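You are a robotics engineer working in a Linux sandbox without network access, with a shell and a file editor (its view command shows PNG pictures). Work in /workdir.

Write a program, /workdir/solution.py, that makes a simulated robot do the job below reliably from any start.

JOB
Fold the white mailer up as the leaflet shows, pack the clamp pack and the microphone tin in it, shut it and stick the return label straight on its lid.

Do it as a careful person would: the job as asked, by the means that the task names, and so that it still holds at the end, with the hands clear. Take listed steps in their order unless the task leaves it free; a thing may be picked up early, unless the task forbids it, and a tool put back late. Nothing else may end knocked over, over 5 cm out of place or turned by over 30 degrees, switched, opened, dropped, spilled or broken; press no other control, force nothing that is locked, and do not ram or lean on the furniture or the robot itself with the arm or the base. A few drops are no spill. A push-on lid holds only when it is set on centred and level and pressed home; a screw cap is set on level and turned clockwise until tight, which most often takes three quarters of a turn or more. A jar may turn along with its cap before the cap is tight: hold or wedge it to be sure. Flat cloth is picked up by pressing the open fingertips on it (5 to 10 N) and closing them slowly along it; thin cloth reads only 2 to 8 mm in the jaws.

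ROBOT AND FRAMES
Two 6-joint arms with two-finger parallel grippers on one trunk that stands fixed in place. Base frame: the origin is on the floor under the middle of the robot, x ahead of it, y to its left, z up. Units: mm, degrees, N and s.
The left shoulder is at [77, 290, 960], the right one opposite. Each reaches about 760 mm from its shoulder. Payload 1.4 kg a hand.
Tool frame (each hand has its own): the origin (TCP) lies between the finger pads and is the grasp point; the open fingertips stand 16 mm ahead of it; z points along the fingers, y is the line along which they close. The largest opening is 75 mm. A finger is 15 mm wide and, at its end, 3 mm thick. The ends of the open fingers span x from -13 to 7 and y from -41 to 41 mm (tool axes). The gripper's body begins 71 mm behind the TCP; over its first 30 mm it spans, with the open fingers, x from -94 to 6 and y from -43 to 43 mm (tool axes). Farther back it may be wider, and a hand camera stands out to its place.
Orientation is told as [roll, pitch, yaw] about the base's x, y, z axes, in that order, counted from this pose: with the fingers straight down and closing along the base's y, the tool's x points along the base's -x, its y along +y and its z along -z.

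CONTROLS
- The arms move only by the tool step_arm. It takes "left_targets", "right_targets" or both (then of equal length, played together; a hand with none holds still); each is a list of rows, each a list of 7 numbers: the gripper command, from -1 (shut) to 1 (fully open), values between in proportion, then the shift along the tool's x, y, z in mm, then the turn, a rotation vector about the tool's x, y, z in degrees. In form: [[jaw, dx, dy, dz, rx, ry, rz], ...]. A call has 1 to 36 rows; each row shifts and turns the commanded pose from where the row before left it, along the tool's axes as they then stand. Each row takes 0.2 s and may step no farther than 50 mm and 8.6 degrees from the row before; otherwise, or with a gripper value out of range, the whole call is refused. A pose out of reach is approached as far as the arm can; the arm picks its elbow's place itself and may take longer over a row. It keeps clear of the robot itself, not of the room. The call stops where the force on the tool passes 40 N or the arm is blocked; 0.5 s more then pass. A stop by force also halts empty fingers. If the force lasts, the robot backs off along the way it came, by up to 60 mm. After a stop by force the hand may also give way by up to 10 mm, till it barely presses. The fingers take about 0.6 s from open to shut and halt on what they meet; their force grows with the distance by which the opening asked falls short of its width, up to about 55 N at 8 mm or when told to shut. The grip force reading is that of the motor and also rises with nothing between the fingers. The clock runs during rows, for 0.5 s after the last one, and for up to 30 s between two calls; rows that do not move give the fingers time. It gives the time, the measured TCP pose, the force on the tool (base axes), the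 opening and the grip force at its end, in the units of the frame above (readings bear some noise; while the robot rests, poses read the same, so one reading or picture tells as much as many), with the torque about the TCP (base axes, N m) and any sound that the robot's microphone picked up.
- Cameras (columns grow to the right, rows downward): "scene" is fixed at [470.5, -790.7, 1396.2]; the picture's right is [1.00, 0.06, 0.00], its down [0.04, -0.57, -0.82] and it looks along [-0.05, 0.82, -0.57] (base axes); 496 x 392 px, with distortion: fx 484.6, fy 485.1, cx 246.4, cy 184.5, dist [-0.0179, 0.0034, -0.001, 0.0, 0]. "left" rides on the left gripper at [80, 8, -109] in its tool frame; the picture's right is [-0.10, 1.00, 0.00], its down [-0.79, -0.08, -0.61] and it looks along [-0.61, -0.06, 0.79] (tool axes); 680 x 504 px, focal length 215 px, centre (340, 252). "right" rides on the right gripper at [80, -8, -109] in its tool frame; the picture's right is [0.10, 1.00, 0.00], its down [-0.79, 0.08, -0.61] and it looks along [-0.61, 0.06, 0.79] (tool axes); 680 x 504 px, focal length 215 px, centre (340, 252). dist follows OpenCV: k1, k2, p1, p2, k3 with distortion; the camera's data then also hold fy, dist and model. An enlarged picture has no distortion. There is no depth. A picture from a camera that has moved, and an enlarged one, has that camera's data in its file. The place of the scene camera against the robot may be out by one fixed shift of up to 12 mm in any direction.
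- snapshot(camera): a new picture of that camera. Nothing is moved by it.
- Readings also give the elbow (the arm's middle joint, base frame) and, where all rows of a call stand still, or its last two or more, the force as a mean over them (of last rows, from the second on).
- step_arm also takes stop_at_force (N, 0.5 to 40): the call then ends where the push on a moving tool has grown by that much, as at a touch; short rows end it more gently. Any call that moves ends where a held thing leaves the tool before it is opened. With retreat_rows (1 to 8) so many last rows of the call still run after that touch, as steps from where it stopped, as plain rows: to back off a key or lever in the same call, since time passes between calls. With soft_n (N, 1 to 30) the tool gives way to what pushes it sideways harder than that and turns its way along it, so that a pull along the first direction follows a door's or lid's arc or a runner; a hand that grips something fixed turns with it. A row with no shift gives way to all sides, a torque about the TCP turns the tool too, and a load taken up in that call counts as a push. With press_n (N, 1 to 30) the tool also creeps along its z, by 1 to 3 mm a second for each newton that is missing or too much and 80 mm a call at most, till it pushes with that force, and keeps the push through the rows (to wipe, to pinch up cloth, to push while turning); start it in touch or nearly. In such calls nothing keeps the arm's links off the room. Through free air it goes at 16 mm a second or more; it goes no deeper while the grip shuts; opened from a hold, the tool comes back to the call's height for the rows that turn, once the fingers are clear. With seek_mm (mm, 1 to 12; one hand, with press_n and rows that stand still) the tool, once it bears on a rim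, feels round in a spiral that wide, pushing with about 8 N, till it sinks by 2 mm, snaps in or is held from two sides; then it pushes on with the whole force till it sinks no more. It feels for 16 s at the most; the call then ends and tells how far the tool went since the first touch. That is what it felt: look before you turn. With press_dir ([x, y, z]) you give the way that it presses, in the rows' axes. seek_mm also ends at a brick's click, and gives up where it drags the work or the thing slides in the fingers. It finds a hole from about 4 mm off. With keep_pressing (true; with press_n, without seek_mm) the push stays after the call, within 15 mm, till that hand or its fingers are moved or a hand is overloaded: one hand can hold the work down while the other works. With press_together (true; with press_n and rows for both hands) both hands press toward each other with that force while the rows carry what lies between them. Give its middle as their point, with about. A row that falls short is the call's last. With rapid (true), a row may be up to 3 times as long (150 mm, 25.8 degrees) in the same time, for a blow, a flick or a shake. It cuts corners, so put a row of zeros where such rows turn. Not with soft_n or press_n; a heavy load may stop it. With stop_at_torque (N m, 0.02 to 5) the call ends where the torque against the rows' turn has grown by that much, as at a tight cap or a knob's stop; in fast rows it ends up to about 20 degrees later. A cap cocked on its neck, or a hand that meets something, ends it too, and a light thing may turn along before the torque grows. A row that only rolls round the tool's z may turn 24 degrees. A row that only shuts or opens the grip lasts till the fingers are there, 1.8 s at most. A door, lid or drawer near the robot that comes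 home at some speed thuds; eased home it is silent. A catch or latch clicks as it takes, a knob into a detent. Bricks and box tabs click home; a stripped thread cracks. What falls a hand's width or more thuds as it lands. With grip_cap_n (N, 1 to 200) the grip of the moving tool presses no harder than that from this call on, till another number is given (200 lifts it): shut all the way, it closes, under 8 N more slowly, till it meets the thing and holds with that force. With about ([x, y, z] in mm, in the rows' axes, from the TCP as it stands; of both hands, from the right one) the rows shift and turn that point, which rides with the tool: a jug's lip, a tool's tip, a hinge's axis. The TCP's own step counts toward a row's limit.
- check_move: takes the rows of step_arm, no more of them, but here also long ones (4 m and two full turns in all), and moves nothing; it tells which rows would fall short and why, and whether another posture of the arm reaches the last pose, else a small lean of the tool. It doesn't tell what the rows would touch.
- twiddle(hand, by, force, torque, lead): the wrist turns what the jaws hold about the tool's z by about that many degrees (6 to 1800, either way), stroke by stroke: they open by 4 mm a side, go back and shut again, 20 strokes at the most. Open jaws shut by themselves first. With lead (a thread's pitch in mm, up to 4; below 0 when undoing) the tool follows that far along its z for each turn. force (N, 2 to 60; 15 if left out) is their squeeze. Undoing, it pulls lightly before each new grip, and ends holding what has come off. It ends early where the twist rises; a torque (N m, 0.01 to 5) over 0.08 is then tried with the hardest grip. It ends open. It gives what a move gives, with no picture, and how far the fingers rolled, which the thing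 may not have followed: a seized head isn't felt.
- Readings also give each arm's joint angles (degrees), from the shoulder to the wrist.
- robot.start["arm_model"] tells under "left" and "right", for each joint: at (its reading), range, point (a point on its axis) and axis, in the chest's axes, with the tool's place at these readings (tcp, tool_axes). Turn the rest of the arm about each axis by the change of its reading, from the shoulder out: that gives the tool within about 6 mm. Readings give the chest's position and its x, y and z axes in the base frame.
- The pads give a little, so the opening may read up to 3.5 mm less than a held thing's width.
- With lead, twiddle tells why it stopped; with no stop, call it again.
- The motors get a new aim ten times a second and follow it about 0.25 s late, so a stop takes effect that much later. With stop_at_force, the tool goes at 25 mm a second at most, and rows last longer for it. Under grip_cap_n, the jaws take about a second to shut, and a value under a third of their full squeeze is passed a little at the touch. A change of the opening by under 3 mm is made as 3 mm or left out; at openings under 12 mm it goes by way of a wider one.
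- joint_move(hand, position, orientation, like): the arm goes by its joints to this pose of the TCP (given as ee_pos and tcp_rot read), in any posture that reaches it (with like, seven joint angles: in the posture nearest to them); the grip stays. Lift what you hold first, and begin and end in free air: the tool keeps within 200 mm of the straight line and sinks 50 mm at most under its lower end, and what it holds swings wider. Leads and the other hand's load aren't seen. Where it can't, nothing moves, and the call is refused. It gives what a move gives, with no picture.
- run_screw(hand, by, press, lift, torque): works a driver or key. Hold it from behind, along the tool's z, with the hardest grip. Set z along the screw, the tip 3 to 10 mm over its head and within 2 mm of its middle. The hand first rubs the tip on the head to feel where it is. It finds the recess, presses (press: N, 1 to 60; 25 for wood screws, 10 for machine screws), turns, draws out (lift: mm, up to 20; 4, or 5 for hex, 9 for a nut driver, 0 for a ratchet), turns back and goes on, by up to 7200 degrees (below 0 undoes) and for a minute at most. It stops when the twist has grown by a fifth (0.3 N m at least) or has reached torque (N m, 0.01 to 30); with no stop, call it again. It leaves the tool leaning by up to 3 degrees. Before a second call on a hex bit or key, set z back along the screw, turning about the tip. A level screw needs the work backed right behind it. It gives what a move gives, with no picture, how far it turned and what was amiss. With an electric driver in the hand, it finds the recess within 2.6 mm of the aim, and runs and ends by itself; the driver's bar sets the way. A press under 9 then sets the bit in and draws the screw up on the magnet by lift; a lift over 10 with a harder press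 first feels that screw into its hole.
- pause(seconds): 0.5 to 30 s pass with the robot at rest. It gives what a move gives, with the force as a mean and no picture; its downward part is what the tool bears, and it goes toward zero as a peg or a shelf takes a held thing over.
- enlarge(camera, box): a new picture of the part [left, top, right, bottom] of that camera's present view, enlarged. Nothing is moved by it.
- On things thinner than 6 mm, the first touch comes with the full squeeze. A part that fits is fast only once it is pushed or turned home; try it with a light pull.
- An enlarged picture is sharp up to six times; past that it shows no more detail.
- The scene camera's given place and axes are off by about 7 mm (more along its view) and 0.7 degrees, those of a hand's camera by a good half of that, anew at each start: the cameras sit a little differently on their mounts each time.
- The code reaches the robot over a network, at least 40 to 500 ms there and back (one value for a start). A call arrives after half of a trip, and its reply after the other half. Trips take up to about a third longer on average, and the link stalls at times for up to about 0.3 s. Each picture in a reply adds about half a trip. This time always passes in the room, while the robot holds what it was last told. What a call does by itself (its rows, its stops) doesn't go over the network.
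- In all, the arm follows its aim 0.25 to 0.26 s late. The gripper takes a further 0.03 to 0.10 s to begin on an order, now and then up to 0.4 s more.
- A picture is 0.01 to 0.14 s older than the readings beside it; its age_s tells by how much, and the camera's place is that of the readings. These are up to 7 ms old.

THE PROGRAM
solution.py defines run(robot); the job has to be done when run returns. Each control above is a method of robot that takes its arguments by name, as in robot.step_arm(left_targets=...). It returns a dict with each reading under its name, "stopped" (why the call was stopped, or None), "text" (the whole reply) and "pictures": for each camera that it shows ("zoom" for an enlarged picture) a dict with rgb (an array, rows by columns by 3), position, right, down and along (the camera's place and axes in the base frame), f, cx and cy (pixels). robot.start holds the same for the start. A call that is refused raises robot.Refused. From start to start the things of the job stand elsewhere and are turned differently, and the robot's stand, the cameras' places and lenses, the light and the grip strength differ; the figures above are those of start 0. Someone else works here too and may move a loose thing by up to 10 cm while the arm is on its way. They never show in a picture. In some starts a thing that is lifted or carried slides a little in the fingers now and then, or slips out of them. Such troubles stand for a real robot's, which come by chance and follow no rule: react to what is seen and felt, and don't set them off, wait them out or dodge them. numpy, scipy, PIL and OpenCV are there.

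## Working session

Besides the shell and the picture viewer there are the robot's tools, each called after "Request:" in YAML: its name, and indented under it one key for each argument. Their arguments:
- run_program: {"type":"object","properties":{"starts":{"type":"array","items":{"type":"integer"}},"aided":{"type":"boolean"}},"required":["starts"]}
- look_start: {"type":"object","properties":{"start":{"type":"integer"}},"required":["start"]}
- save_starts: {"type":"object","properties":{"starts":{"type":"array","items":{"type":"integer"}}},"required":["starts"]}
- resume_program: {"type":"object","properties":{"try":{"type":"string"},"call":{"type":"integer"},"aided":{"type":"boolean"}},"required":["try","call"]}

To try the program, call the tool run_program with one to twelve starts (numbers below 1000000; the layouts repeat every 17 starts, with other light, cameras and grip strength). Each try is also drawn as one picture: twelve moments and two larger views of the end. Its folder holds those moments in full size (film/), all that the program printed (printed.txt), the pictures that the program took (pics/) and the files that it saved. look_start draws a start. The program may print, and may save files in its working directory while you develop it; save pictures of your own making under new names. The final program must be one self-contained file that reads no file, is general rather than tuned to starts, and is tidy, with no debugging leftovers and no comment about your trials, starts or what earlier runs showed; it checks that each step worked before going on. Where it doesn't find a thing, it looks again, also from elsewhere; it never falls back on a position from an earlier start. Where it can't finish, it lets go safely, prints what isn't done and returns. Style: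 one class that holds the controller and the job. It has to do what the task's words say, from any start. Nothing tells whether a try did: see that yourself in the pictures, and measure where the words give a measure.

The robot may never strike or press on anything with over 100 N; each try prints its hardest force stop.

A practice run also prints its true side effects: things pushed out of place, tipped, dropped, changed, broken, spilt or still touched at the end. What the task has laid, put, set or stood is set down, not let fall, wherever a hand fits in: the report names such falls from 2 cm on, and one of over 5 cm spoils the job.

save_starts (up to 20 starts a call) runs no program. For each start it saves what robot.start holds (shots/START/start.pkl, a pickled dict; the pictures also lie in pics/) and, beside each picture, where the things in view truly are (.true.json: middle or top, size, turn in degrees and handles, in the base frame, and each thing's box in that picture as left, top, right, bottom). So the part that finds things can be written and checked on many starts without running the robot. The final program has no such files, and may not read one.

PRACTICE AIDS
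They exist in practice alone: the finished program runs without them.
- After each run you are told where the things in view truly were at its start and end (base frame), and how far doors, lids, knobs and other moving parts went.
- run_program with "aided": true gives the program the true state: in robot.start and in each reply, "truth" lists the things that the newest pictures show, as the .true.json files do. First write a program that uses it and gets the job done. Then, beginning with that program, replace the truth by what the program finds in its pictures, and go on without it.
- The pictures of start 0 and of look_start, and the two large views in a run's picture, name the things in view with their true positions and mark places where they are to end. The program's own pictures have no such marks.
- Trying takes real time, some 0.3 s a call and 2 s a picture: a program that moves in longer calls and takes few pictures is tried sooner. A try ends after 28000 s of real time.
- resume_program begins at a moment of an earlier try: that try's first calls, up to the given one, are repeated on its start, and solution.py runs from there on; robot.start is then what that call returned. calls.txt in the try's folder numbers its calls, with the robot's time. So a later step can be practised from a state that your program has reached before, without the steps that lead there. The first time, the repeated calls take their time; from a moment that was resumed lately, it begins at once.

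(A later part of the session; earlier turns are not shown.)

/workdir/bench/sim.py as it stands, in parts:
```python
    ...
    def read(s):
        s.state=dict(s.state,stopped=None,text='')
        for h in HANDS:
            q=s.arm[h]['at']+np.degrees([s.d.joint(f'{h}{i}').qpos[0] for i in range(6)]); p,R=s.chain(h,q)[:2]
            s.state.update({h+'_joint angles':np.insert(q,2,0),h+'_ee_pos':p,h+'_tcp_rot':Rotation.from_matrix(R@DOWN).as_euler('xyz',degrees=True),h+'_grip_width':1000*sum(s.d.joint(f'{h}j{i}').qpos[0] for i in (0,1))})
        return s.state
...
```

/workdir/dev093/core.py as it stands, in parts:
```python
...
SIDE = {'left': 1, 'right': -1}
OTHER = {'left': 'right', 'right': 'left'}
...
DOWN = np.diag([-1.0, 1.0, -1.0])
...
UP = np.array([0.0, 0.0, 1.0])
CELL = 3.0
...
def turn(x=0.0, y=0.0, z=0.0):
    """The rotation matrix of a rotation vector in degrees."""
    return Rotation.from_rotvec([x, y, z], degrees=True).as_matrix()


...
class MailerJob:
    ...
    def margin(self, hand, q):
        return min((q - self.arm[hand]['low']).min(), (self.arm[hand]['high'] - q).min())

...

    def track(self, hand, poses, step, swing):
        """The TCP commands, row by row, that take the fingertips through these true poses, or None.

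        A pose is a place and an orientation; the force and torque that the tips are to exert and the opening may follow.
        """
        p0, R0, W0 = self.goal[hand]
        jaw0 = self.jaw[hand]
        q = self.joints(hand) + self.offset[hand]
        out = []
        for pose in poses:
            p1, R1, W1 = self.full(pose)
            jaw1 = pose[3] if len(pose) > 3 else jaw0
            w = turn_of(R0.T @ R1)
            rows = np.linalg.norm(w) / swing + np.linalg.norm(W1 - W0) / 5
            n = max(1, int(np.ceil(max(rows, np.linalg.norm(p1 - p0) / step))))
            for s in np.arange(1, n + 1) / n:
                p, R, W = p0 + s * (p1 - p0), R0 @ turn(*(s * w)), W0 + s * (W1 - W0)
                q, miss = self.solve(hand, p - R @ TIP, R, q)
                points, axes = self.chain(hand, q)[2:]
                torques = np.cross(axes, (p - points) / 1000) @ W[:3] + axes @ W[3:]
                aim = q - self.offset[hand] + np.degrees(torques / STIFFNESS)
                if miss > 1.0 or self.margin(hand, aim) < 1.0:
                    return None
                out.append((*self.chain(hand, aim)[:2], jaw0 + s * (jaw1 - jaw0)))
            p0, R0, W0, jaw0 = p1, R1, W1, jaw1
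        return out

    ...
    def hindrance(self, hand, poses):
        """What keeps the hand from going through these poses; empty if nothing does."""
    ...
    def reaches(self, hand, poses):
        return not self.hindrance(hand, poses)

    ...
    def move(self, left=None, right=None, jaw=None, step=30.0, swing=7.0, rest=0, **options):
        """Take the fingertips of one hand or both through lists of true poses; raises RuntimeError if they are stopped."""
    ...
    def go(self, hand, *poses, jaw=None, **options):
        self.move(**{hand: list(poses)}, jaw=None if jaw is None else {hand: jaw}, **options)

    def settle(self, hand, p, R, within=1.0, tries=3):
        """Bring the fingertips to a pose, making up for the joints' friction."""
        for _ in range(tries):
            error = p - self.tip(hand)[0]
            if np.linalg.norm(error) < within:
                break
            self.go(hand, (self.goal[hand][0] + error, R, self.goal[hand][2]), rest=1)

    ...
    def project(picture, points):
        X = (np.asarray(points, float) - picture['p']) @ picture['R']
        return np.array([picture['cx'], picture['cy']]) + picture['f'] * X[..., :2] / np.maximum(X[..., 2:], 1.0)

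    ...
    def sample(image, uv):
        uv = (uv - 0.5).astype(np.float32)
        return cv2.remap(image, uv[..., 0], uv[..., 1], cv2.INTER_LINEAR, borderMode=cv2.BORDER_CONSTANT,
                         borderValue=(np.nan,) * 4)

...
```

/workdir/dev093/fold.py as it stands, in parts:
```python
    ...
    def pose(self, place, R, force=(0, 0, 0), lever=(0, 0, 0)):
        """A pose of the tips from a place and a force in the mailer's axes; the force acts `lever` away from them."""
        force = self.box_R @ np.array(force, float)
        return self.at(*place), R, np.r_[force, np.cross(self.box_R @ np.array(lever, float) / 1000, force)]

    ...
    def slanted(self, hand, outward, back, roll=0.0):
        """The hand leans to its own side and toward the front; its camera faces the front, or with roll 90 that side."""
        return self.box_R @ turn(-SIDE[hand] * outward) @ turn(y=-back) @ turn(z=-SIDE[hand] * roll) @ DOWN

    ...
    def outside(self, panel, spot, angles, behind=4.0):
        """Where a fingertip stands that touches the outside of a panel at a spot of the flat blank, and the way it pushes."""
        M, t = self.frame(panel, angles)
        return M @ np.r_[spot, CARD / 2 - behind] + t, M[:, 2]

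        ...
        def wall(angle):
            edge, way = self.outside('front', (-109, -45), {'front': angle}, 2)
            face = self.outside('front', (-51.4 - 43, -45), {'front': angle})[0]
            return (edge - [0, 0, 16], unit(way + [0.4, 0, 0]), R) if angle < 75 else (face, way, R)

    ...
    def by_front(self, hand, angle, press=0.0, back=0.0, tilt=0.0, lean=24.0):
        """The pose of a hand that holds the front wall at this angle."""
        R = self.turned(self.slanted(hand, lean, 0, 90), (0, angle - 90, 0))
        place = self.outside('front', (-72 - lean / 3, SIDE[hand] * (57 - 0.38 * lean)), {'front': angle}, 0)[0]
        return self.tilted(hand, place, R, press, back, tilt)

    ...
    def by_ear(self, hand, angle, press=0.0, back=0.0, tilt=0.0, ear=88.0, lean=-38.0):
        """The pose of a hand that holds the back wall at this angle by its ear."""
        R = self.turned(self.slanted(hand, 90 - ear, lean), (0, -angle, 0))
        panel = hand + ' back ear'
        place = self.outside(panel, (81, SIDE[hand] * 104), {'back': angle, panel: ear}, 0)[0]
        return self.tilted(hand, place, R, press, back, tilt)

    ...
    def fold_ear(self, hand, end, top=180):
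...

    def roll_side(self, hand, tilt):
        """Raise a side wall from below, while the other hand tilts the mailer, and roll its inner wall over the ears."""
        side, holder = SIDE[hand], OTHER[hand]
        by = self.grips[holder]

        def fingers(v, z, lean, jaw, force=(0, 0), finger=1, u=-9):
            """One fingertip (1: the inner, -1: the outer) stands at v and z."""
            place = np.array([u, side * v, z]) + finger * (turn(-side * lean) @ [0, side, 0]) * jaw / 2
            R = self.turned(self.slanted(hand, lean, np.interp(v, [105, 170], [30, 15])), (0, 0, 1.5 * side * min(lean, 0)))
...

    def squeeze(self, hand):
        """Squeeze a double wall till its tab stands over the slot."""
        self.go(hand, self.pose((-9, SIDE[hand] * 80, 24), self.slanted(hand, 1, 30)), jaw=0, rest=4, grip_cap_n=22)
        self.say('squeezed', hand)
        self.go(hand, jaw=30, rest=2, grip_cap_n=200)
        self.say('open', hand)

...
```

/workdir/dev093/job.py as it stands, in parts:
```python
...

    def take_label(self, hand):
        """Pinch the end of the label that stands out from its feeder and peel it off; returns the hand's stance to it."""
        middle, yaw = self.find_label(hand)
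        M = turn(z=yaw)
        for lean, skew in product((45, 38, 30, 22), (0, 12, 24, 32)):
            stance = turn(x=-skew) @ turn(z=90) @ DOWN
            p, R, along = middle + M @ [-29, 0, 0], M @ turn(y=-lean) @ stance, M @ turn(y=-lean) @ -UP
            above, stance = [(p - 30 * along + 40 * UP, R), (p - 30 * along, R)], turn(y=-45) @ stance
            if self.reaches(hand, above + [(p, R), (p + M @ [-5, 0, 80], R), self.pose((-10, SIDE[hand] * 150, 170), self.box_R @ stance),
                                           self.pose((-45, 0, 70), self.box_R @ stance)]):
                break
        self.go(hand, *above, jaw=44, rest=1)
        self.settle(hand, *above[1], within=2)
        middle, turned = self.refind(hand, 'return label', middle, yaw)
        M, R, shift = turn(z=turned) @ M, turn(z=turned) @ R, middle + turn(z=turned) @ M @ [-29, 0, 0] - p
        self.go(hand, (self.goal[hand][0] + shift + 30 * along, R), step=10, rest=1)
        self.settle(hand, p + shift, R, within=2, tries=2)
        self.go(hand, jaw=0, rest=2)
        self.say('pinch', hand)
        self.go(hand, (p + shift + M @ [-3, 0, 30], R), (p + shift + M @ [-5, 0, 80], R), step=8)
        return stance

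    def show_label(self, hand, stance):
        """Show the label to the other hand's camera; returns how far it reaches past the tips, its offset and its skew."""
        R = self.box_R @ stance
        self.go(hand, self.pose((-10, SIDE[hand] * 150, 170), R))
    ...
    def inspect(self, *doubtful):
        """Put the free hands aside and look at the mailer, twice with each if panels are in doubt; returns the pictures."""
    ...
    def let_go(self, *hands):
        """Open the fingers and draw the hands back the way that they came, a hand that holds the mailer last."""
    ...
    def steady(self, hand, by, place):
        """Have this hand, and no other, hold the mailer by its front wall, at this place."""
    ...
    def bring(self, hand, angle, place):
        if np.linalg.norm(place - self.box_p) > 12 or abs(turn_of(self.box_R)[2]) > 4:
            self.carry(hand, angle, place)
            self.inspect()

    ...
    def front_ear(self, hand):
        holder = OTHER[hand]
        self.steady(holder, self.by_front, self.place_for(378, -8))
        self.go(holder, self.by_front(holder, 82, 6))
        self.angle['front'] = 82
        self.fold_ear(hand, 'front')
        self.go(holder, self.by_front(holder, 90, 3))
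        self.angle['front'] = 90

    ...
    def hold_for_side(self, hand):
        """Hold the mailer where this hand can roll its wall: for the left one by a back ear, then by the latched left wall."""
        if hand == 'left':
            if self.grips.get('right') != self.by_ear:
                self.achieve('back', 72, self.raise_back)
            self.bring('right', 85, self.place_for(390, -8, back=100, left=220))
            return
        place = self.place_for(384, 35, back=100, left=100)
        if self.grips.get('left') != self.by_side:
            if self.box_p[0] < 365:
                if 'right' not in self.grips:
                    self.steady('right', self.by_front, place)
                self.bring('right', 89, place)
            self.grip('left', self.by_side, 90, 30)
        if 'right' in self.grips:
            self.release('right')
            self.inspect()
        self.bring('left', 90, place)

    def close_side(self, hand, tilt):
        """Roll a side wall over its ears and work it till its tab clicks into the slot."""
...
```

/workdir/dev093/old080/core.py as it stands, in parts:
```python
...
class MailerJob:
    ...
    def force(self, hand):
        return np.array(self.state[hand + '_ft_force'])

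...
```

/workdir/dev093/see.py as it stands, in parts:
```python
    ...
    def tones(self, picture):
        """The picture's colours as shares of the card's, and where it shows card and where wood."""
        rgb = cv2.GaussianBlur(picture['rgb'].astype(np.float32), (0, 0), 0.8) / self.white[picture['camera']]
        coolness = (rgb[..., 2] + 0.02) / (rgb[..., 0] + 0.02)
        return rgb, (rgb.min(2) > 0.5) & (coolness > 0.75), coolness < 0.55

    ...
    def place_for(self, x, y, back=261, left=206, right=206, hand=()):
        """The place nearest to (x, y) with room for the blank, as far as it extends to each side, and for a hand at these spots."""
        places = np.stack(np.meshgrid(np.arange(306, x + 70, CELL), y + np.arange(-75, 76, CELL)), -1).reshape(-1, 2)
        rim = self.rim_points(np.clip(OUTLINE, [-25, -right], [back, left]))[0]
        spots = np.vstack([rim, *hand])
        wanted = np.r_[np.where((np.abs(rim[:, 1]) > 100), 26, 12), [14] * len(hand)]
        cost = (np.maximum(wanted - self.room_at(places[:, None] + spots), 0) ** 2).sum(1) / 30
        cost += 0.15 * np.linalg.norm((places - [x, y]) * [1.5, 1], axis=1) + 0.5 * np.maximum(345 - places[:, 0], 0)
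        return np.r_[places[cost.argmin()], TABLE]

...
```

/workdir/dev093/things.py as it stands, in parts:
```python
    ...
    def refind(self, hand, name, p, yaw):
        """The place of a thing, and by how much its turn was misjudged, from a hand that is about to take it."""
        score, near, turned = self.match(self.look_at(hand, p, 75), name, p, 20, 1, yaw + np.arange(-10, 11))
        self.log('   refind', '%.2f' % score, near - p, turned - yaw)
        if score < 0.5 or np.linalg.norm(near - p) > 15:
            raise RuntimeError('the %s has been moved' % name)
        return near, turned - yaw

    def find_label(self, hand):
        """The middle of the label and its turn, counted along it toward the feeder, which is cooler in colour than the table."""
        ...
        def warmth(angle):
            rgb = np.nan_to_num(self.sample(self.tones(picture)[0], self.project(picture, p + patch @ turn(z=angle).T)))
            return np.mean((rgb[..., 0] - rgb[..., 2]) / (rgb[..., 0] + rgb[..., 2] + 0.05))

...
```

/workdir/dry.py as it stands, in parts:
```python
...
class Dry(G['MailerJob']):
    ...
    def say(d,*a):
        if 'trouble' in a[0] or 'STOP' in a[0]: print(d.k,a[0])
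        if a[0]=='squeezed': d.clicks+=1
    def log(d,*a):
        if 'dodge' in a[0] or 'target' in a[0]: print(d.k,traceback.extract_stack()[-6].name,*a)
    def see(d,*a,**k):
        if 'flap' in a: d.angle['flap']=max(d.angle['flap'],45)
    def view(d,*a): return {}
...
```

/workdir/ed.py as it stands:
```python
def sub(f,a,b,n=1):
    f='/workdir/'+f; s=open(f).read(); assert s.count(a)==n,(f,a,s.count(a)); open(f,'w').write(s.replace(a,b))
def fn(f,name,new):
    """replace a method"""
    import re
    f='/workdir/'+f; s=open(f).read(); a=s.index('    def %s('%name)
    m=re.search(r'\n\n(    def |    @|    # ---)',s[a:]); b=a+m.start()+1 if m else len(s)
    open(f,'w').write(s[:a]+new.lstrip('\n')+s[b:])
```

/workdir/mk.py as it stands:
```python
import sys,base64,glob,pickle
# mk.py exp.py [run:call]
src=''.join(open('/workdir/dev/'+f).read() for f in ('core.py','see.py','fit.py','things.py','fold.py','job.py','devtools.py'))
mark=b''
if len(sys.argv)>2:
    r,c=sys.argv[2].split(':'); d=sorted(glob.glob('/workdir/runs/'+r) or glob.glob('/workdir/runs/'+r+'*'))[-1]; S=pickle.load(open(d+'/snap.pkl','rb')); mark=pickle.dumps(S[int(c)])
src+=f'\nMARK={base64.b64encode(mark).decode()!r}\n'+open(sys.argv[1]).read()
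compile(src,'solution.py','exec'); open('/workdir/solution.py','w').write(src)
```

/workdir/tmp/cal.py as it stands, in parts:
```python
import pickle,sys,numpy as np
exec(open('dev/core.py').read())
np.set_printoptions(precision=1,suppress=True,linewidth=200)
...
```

```bash
cd /workdir; python3 - <<'EOF'
from ed import *
C,F,J,S,T='dev/core.py','dev/fold.py','dev/job.py','dev/see.py','dev/things.py'
sub(C,'def track(self, hand, poses, step, swing):','def track(self, hand, poses, step, swing, spare=1.0):')
sub(C,'''        A pose is a place and an orientation; the force and torque that the tips are to exert and the opening may follow.
''','''        A pose is a place and an orientation; the force and torque that the tips are to exert and the opening may follow.
        In the poses themselves the joints have to stay `spare` degrees from their limits.
''')
sub(C,'self.margin(hand, aim) < 1.0:','min(self.margin(hand, aim), self.margin(hand, q) + 1) < (spare if s == 1 else 1):')
sub(C,'        return not self.hindrance(hand, poses)','        return self.track(hand, poses, 40, 8, spare=6) is not None and not self.hindrance(hand, poses)')
sub(S,'np.arange(306, x + 70, CELL)','np.arange(306, x + 16, CELL)')
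sub(J,'back=100, left=220))','back=100))')
sub(T,'''            rgb = np.nan_to_num(self.sample(self.tones(picture)[0], self.project(picture, p + patch @ turn(z=angle).T)))
            return np.mean((rgb[..., 0] - rgb[..., 2]) / (rgb[..., 0] + rgb[..., 2] + 0.05))''','''            red, _, blue = self.sample(self.tones(picture)[0], self.project(picture, p + patch @ turn(z=angle).T)).T
            return np.nan_to_num((red - blue) / (red + blue + 0.05), nan=0.12).mean()''')
fn(J,'take_label','''
    def take_label(self, hand):
        """Pinch the end of the label that stands out from its feeder and peel it off; returns the hand's stance to it."""
        middle, yaw = self.find_label(hand)
        M = turn(z=yaw)
        for lean, skew in product((45, 38, 30, 22), (0, 12, 24, 32)):
            stance = turn(x=-skew) @ turn(z=90) @ DOWN
            p, R, along = middle + M @ [-29, 0, 0], M @ turn(y=-lean) @ stance, M @ turn(y=-lean) @ -UP
            above, stance = [(p - 30 * along + 40 * UP, R), (p - 30 * along, R)], turn(y=-45) @ stance
            if self.reaches(hand, above + [(p, R), (p + M @ [0, 0, 85], R), self.pose((-10, SIDE[hand] * 150, 170), self.box_R @ stance),
                                           self.pose((-45, 0, 70), self.box_R @ stance)]):
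                break
        self.log('   stance', lean, skew)
        self.go(hand, *above, jaw=44, rest=1)
        self.settle(hand, *above[1], within=2)
        middle, turned = self.refind(hand, 'return label', middle, yaw)
        M, R, shift = turn(z=turned) @ M, turn(z=turned) @ R, middle + turn(z=turned) @ M @ [-29, 0, 0] - p
        self.go(hand, (self.goal[hand][0] + shift + 30 * along, R), step=10, rest=1)
        self.settle(hand, p + shift, R, within=2, tries=2)
        p = self.goal[hand][0] + M @ turn(y=-lean) @ [10, 0, 0]
        self.go(hand, (p, R, [], 0), step=2.5, rest=2)
        self.say('pinch', hand)
        self.go(hand, (p + M @ [-8, 0, 25], R), (p + M @ [-8, 0, 75], R), step=8)
        return stance
''')
sub(J,'''        holder = OTHER[hand]
        self.steady(holder, self.by_front, self.place_for(378, -8))
        self.go(holder, self.by_front(holder, 82, 6))
        self.angle['front'] = 82
        self.fold_ear(hand, 'front')
        self.go(holder, self.by_front(holder, 90, 3))''','''        holder, place = OTHER[hand], self.place_for(378, -8)
        by = self.by_front if place[0] > 345 else self.by_rim
        self.steady(holder, by, place)
        self.go(holder, by(holder, 82, 6))
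        self.angle['front'] = 82
        self.fold_ear(hand, 'front')
        self.go(holder, by(holder, 90, 3))''')
sub(J,'''            self.bring('right', 85,''','''            self.go('right', self.by_ear('right', 85, 3))
            self.bring('right', 85,''')
s=open(F).read(); a=s.index('    def roll_side'); b=s.index('    def squeeze')
s=s[:a]+'''    def at_side(self, hand, v, z, lean, jaw, force=(0, 0), finger=-1, u=-9):
        """The pose in which one fingertip (1: the inner, -1: the outer) stands at v and z, on the hand's side of the mailer."""
        side = SIDE[hand]
        place = np.array([u, side * v, z]) + finger * (turn(-side * lean) @ [0, side, 0]) * jaw / 2
        R = self.turned(self.slanted(hand, lean, np.interp(v, [105, 170], [30, 15])), (0, 0, 1.5 * side * min(lean, 0)))
        return *self.pose(place, R, (0, side * force[0], force[1])), jaw

    def astride(self, hand, top, inner, reach, low, force):
        """The outer fingertip leans on the outer wall, `low` above the table; the other bears on the inner wall."""
        angles = {hand + ' outer': 90, hand + ' top': top, hand + ' inner': inner}
        _, v, z = self.outside(hand + ' inner', (0, SIDE[hand] * (147.1 + reach)), angles, 1.5)[0]
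        across, up = 85 - SIDE[hand] * v, z - low
        return self.at_side(hand, 85, low, np.degrees(np.arctan2(up, across)), np.hypot(across, up), force)

    def raise_side(self, hand, tilt):
        """Raise a side wall from below, while the other hand tilts the mailer, and get astride it."""
        side, holder = SIDE[hand], OTHER[hand]
        by, finger = self.grips[holder], partial(self.at_side, hand, finger=1, u=-16)

        def flap(outer, top, lean, jaw, force):
            p, way = self.outside(hand + ' inner', (0, side * 186), {hand + ' outer': outer, hand + ' top': top}, 3)
            return finger(side * p[1], p[2], lean, jaw, force * way[1:] * [side, 1])

        end = 295 * np.array([np.cos(np.radians(tilt - 2)), np.sin(np.radians(tilt - 2))]) - [90, 0]
        self.go(holder, by(holder, 94, 4), by(holder, 94, 4, tilt=tilt), rest=1)
        self.say('tilted', holder)
        self.go(hand, *[finger(end[0] + v, end[1] + z, 50, 0) for v, z in ((34, 40), (22, -26), (-18, -34))], step=20)
        self.say('under', hand)
        self.move(**{holder: [by(holder, 85, 7)], hand: [finger(*((175, 28) if tilt < 15 else (140, 56)), 50, 0, (-0.5, 0.5))]},
                  step=8, swing=4, rest=1)
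        self.say('down', hand)
        self.go(hand, finger(132, 62, 50, 0, (-1, 1)), finger(104, 90, 52, 0, (-1, 1)), flap(88, 20, 55, 10, 1.5), step=15)
        self.go(holder, by(holder, 92, 7))
        self.angle.update({'back': 90, hand + ' outer': 88, hand + ' top': 20, hand + ' inner': 15})
        self.say('a', hand)
        self.see([self.view(hand)], hand + ' outer')
        if self.angle[hand + ' outer'] < 50:
            raise RuntimeError('the side wall has not come up')
        self.go(hand, flap(90, 35, 58, 60, 2.5), self.astride(hand, 35, 18, 38, 34, (-4, -2)), step=10, rest=1)
        self.say('b', hand)

    def catch_side(self, hand):
        """Get astride a side wall that has sprung back half rolled, and push it upright."""
        holder = OTHER[hand]
        self.go(holder, self.grips[holder](holder, 86, 7))
        self.go(hand, *[self.at_side(hand, v, z, 39, 50) for v, z in ((175, 85), (150, 55))], step=20)
        self.go(hand, *[self.at_side(hand, v, z, 39, 50, (-f, 0)) for v, z, f in ((126, 30, 0), (105, 30, 1), (88, 35, 3))], step=8)
        self.go(holder, self.grips[holder](holder, 92, 7))
        self.say('a', hand)

    def roll_side(self, hand, tilt):
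        """Roll the inner wall of a side over the ears and close the fingers on it, so that its tab drops into the slot."""
        fingers, astride, clicks = partial(self.at_side, hand), partial(self.astride, hand), self.clicks
        if self.angle[hand + ' top'] + self.angle[hand + ' inner'] < 45:
            self.raise_side(hand, tilt)
        else:
            self.catch_side(hand)
        self.go(hand, astride(60, 25, 28, 37, (-3, -4)), astride(85, 20, 18, 40, (-2, -6)), swing=3, rest=2)
        self.say('d', hand)
        self.go(hand, astride(90, 40, 30, 33, (-2, -3)), fingers(88, 25, -8, 33, (-1, -1)), swing=4, rest=1)
        self.say('f', hand)
        self.go(hand, fingers(88, 24, -8, 24, (-1, 0)), fingers(88, 24, -7, 14, (-1, 0)), fingers(86, 24, -2, 10), swing=1, rest=2)
        self.say('i', hand)
        self.go(hand, fingers(85, 24, 3, 10, (0, -8)), swing=3, rest=2)
        self.say('j', hand)
        self.seat_tab(hand, clicks)
        self.angle.update({hand + ' outer': 90, hand + ' top': 84, hand + ' inner': 96})

    def seat_tab(self, hand, clicks):
        """Ease the fingers and stroke the inner wall down with them, till its tab clicks."""
        fingers = partial(self.at_side, hand)
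        for jaw in (11, 10, 12):
            if self.clicks > clicks:
                break
            self.go(hand, fingers(86, 28, 0, 15), rest=2)
            self.say('eased', hand)
            self.go(hand, fingers(86, 26, 3, jaw), rest=1)
            self.say('closed', hand)
            self.go(hand, fingers(85, 18, 5, jaw, (0, -4)), step=3, rest=2)
            self.say('k', hand)

'''+s[b:]
open(F,'w').write(s)
EOF
cat > dev/e47.py <<'EOF'
def experiment(s):
    s.say('start','left'); s.seat_tab('left',s.clicks)
EOF
python3 dry.py all -6 2>&1 | grep -vE "target|dodge" | cut -c1-170; python3 tmp/room.py '093_*' '[(378,-8,261,206,206),(390,-8,100,206,206),(384,35,100,100,206),(388,42,100,100,100)]'; python3 mk.py dev/e47.py 093_start140:340
```

```text
1 grip 56
6 grip 56
7 grip 56
13 grip 56
fold_up raise_front:984 rarm x17 -9..-8
fold_up raise_front:990 rarm x17 -7..-7
raise_front lift:900 larm x17 -8..-7
fold_flap guide:317 r:flap x17 -6..-6
raise_front hold:896 ltray 6:-10
label stick_label:1441 larm 13:-7
label stick_label:1443 larm 13:-7
138 2 366,1 381,22 384,35 387,42
140 4 378,-8 390,-8 384,35 387,42
146 10 339,-14 339,-14 384,35 387,42
148 12 378,-8 390,-8 384,35 387,42
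149 13 369,-8 390,-8 384,35 387,42
152 16 315,-8 390,-8 384,35 387,42
```

Request:
resume_program:
  try: "093_start140"
  call: 340
  aided: true

```text
start 140: the program ran to its end; ended at 573 s after 6 calls; force stops 0; side effects: ml box right back ear is still touched; ml box left side is still touched; ml box left inner is still touched; picture: runs/094_start140/film.png
truly, at the start (base frame, mm): white mailer middle [419.0, -56.0, 741.0], turned -113.0 degrees; clamp pack middle [552.0, 277.0, 752.0], turned -140.0 degrees; white mailer inside top [423.0, -58.0, 743.0], turned -113.0 degrees; microphone tin middle [608.0, 199.0, 752.0], turned -144.0 degrees; return label middle [565.0, -445.0, 815.0], turned -76.0 degrees; white mailer right inner wall middle [350.0, -217.0, 741.0], turned to -0.0 degrees (shut 90.0, open 0.0); white mailer right wall top middle [362.0, -188.0, 741.0], turned to -0.0 degrees (shut 90.0, open 0.0); white mailer right outer wall middle [375.0, -159.0, 741.0], turned to -0.0 degrees (shut 90.0, open 0.0); white mailer right front ear middle [306.0, -119.0, 741.0], turned to -0.0 degrees (shut 90.0, open 0.0); white mailer right back ear middle [451.0, -181.0, 741.0], turned to 0.0 degrees (shut 90.0, open 0.0); white mailer front wall middle [346.0, -25.0, 741.0], turned to 0.0 degrees (shut 90.0, open 0.0); white mailer right lid wing middle [528.0, -204.0, 741.0], turned to 0.0 degrees (shut 90.0, open 0.0); white mailer back wall middle [493.0, -88.0, 741.0], turned to -0.0 degrees (shut 90.0, open 0.0); white mailer lid middle [564.0, -119.0, 741.0], turned to -0.0 degrees (shut 90.0, open 0.0); white mailer left front ear middle [387.0, 69.0, 741.0], turned to -0.0 degrees (shut 90.0, open 0.0);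 white mailer left outer wall middle [463.0, 47.0, 741.0], turned to -0.0 degrees (shut 90.0, open 0.0)
truly, at the end (base frame, mm): white mailer middle [378.0, -20.0, 741.0], turned -86.0 degrees; clamp pack middle [552.0, 277.0, 752.0], turned -140.0 degrees; white mailer inside top [382.0, -19.0, 743.0], turned -86.0 degrees; microphone tin middle [608.0, 199.0, 752.0], turned -144.0 degrees; return label middle [565.0, -445.0, 815.0], turned -76.0 degrees; white mailer left inner wall middle [373.0, 57.0, 772.0], turned to 99.2 degrees (shut 90.0, open 0.0); white mailer left outer wall middle [373.0, 64.0, 770.0], turned to 89.6 degrees (shut 90.0, open 0.0); white mailer right back ear middle [413.0, -96.0, 769.0], turned to 93.8 degrees (shut 90.0, open 0.0); white mailer left wall top middle [373.0, 60.0, 799.0], turned to 80.3 degrees (shut 90.0, open 0.0); white mailer left front ear middle [343.0, 58.0, 769.0], turned to 89.4 degrees (shut 90.0, open 0.0); white mailer left back ear middle [402.0, 62.0, 769.0], turned to 89.4 degrees (shut 90.0, open 0.0); white mailer right front ear middle [353.0, -98.0, 769.0], turned to 97.4 degrees (shut 90.0, open 0.0); white mailer right outer wall middle [385.0, -131.0, 744.0], turned to 4.8 degrees (shut 90.0, open 0.0); white mailer right wall top middle [387.0, -163.0, 747.0], turned to 0.8 degrees (shut 90.0, open 0.0); white mailer right lid wing middle [438.0, -109.0, 849.0], turned to 1.3 degrees (shut 90.0, open 0.0); white mailer back wall middle [430.0, -16.0, 770.0], turned to 88.8 degrees (shut 90.0, open 0.0)
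truly, parts that move: white mailer right inner wall turns from 90 (shut) to 0 (open) degrees: -0 at the start, -0 to 0.4 on the way, 0.4 at the end; white mailer right wall top turns from 90 (shut) to 0 (open) degrees: -0 at the start, -0 to 0.9 on the way, 0.8 at the end; white mailer right outer wall turns from 90 (shut) to 0 (open) degrees: -0 at the start, -0 to 16.7 on the way, 4.8 at the end; white mailer right front ear turns from 90 (shut) to 0 (open) degrees: -0 at the start, -78.9 to 172 on the way, 97.4 at the end; white mailer right back ear turns from 90 (shut) to 0 (open) degrees: 0 at the start, 0 to 171.9 on the way, 93.8 at the end; white mailer front wall turns from 90 (shut) to 0 (open) degrees: 0 at the start, 0 to 161.6 on the way, 88.8 at the end; white mailer right lid wing turns from 90 (shut) to 0 (open) degrees: 0 at the start, 0 to 1.3 on the way, 1.3 at the end; white mailer back wall turns from 90 (shut) to 0 (open) degrees: -0 at the start, -0.5 to 90.4 on the way, 88.8 at the end
```

```bash
cd /workdir; cut -c1-200 runs/094*/lines.txt; cat > dev/e48.py <<'EOF'
def experiment(s):
    s.say('start','left'); s.go('left',jaw=35,rest=2); s.let_go('left')
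    s.angle.update({'left outer':90,'left top':84,'left inner':96})
    s.inspect('back','left outer','left top','left inner')
    s.close_side('left',13)
EOF
python3 mk.py dev/e48.py 093_start140:340
```

```text
340 start L(-0,76,28) d(-9,4,-4) r(-1,2,1) F(4,-6,7) w9 B=89 LFe=90 RFe=98 LBe=90 RBe=94 Lo=90 Ro=5 Lt=68 Rt=1 Li=112 Rw=1 |box -1,-5,1 y-0 t0
341 eased L(-10,77,28) d(1,2,-0) r(1,-0,1) F(-1,1,0) w14 B=89 LFe=90 RFe=98 LBe=90 RBe=95 Lo=90 Ro=5 Lt=71 Rt=1 Li=102 Rw=1 |box -4,-2,1 y2 t0
342 closed L(-12,79,24) d(3,1,2) r(-1,-1,1) F(1,-3,-1) w11 B=89 LFe=90 RFe=97 LBe=90 RBe=94 Lo=90 Ro=5 Lt=75 Rt=1 Li=104 Rw=1 |box -4,-2,1 y2 t0
343 k L(-13,80,18) d(4,0,0) r(-1,-1,1) F(-1,-2,4) w11 B=89 LFe=90 RFe=97 LBe=90 RBe=94 Lo=90 Ro=5 Lt=79 Rt=1 Li=101 Rw=1 |box -4,-1,1 y2 t0
344 eased L(-9,78,30) d(0,0,-2) r(0,-1,1) F(0,1,0) w15 B=89 LFe=89 RFe=97 LBe=89 RBe=94 Lo=90 Ro=5 Lt=79 Rt=1 Li=100 Rw=1 |box -4,-1,1 y2 t0
   ! 345 heard: click
345 closed L(-8,80,29) d(-1,1,-2) r(-0,0,0) F(2,-2,1) w10 B=89 LFe=90 RFe=97 LBe=90 RBe=94 Lo=90 Ro=5 Lt=80 Rt=1 Li=100 Rw=1 |box -4,-1,1 y2 t0
346 k L(-9,80,24) d(-0,0,-6) r(-1,0,0) F(-1,-2,7) w11 B=89 LFe=89 RFe=97 LBe=89 RBe=94 Lo=90 Ro=5 Lt=80 Rt=1 Li=99 Rw=1 |box -4,-1,1 y2 t0
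```

Request:
resume_program:
  try: "093_start140"
  call: 340
  aided: true

```text
start 140: the program ran to its end; ended at 1025 s after 215 calls; force stops 0; side effects: ml box right back ear is still touched; picture: runs/095_start140/film.png
truly, at the start (base frame, mm): white mailer middle [419.0, -56.0, 741.0], turned -113.0 degrees; clamp pack middle [552.0, 277.0, 752.0], turned -140.0 degrees; white mailer inside top [423.0, -58.0, 743.0], turned -113.0 degrees; microphone tin middle [608.0, 199.0, 752.0], turned -144.0 degrees; return label middle [565.0, -445.0, 815.0], turned -76.0 degrees; white mailer right inner wall middle [350.0, -217.0, 741.0], turned to -0.0 degrees (shut 90.0, open 0.0); white mailer right wall top middle [362.0, -188.0, 741.0], turned to -0.0 degrees (shut 90.0, open 0.0); white mailer right outer wall middle [375.0, -159.0, 741.0], turned to -0.0 degrees (shut 90.0, open 0.0); white mailer right front ear middle [306.0, -119.0, 741.0], turned to -0.0 degrees (shut 90.0, open 0.0); white mailer right back ear middle [451.0, -181.0, 741.0], turned to 0.0 degrees (shut 90.0, open 0.0); white mailer front wall middle [346.0, -25.0, 741.0], turned to 0.0 degrees (shut 90.0, open 0.0); white mailer right lid wing middle [528.0, -204.0, 741.0], turned to 0.0 degrees (shut 90.0, open 0.0); white mailer back wall middle [493.0, -88.0, 741.0], turned to -0.0 degrees (shut 90.0, open 0.0); white mailer lid middle [564.0, -119.0, 741.0], turned to -0.0 degrees (shut 90.0, open 0.0); white mailer left front ear middle [387.0, 69.0, 741.0], turned to -0.0 degrees (shut 90.0, open 0.0); white mailer left outer wall middle [463.0, 47.0, 741.0], turned to -0.0 degrees (shut 90.0, open 0.0)
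truly, at the end (base frame, mm): white mailer middle [410.0, -2.0, 741.0], turned -105.0 degrees; clamp pack middle [552.0, 277.0, 752.0], turned -140.0 degrees; white mailer inside top [414.0, -3.0, 743.0], turned -105.0 degrees; microphone tin middle [608.0, 199.0, 752.0], turned -144.0 degrees; return label middle [565.0, -445.0, 815.0], turned -76.0 degrees; white mailer right back ear middle [417.0, -89.0, 769.0], turned to 85.8 degrees (shut 90.0, open 0.0); white mailer right front ear middle [360.0, -69.0, 770.0], turned to 97.3 degrees (shut 90.0, open 0.0); white mailer right outer wall middle [381.0, -111.0, 743.0], turned to 3.8 degrees (shut 90.0, open 0.0); white mailer right wall top middle [373.0, -141.0, 746.0], turned to 0.7 degrees (shut 90.0, open 0.0); white mailer right lid wing middle [437.0, -105.0, 849.0], turned to 1.1 degrees (shut 90.0, open 0.0); white mailer back wall middle [460.0, -16.0, 770.0], turned to 89.7 degrees (shut 90.0, open 0.0); white mailer right inner wall middle [365.0, -171.0, 748.0], turned to 0.3 degrees (shut 90.0, open 0.0); white mailer front wall middle [358.0, 11.0, 770.0], turned to 86.5 degrees (shut 90.0, open 0.0); white mailer lid middle [461.0, -16.0, 848.0], turned to -0.7 degrees (shut 90.0, open 0.0); white mailer left inner wall middle [438.0, 103.0, 804.0], turned to 69.2 degrees (shut 90.0, open 0.0); white mailer left wall top middle [442.0, 121.0, 782.0], turned to 26.0 degrees (shut 90.0, open 0.0)
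truly, parts that move: white mailer right inner wall turns from 90 (shut) to 0 (open) degrees: -0 at the start, -0 to 0.4 on the way, 0.3 at the end; white mailer right wall top turns from 90 (shut) to 0 (open) degrees: -0 at the start, -0 to 0.8 on the way, 0.7 at the end; white mailer right outer wall turns from 90 (shut) to 0 (open) degrees: -0 at the start, -0 to 4.8 on the way, 3.8 at the end; white mailer right front ear turns from 90 (shut) to 0 (open) degrees: -0 at the start, -0 to 97.5 on the way, 97.3 at the end; white mailer right back ear turns from 90 (shut) to 0 (open) degrees: 0 at the start, 0 to 94.1 on the way, 85.8 at the end; white mailer front wall turns from 90 (shut) to 0 (open) degrees: 0 at the start, 0 to 89.3 on the way, 86.5 at the end; white mailer right lid wing turns from 90 (shut) to 0 (open) degrees: 0 at the start, 0 to 1.3 on the way, 1.1 at the end; white mailer back wall turns from 90 (shut) to 0 (open) degrees: -0 at the start, -0 to 89.7 on the way, 89.7 at the end
```

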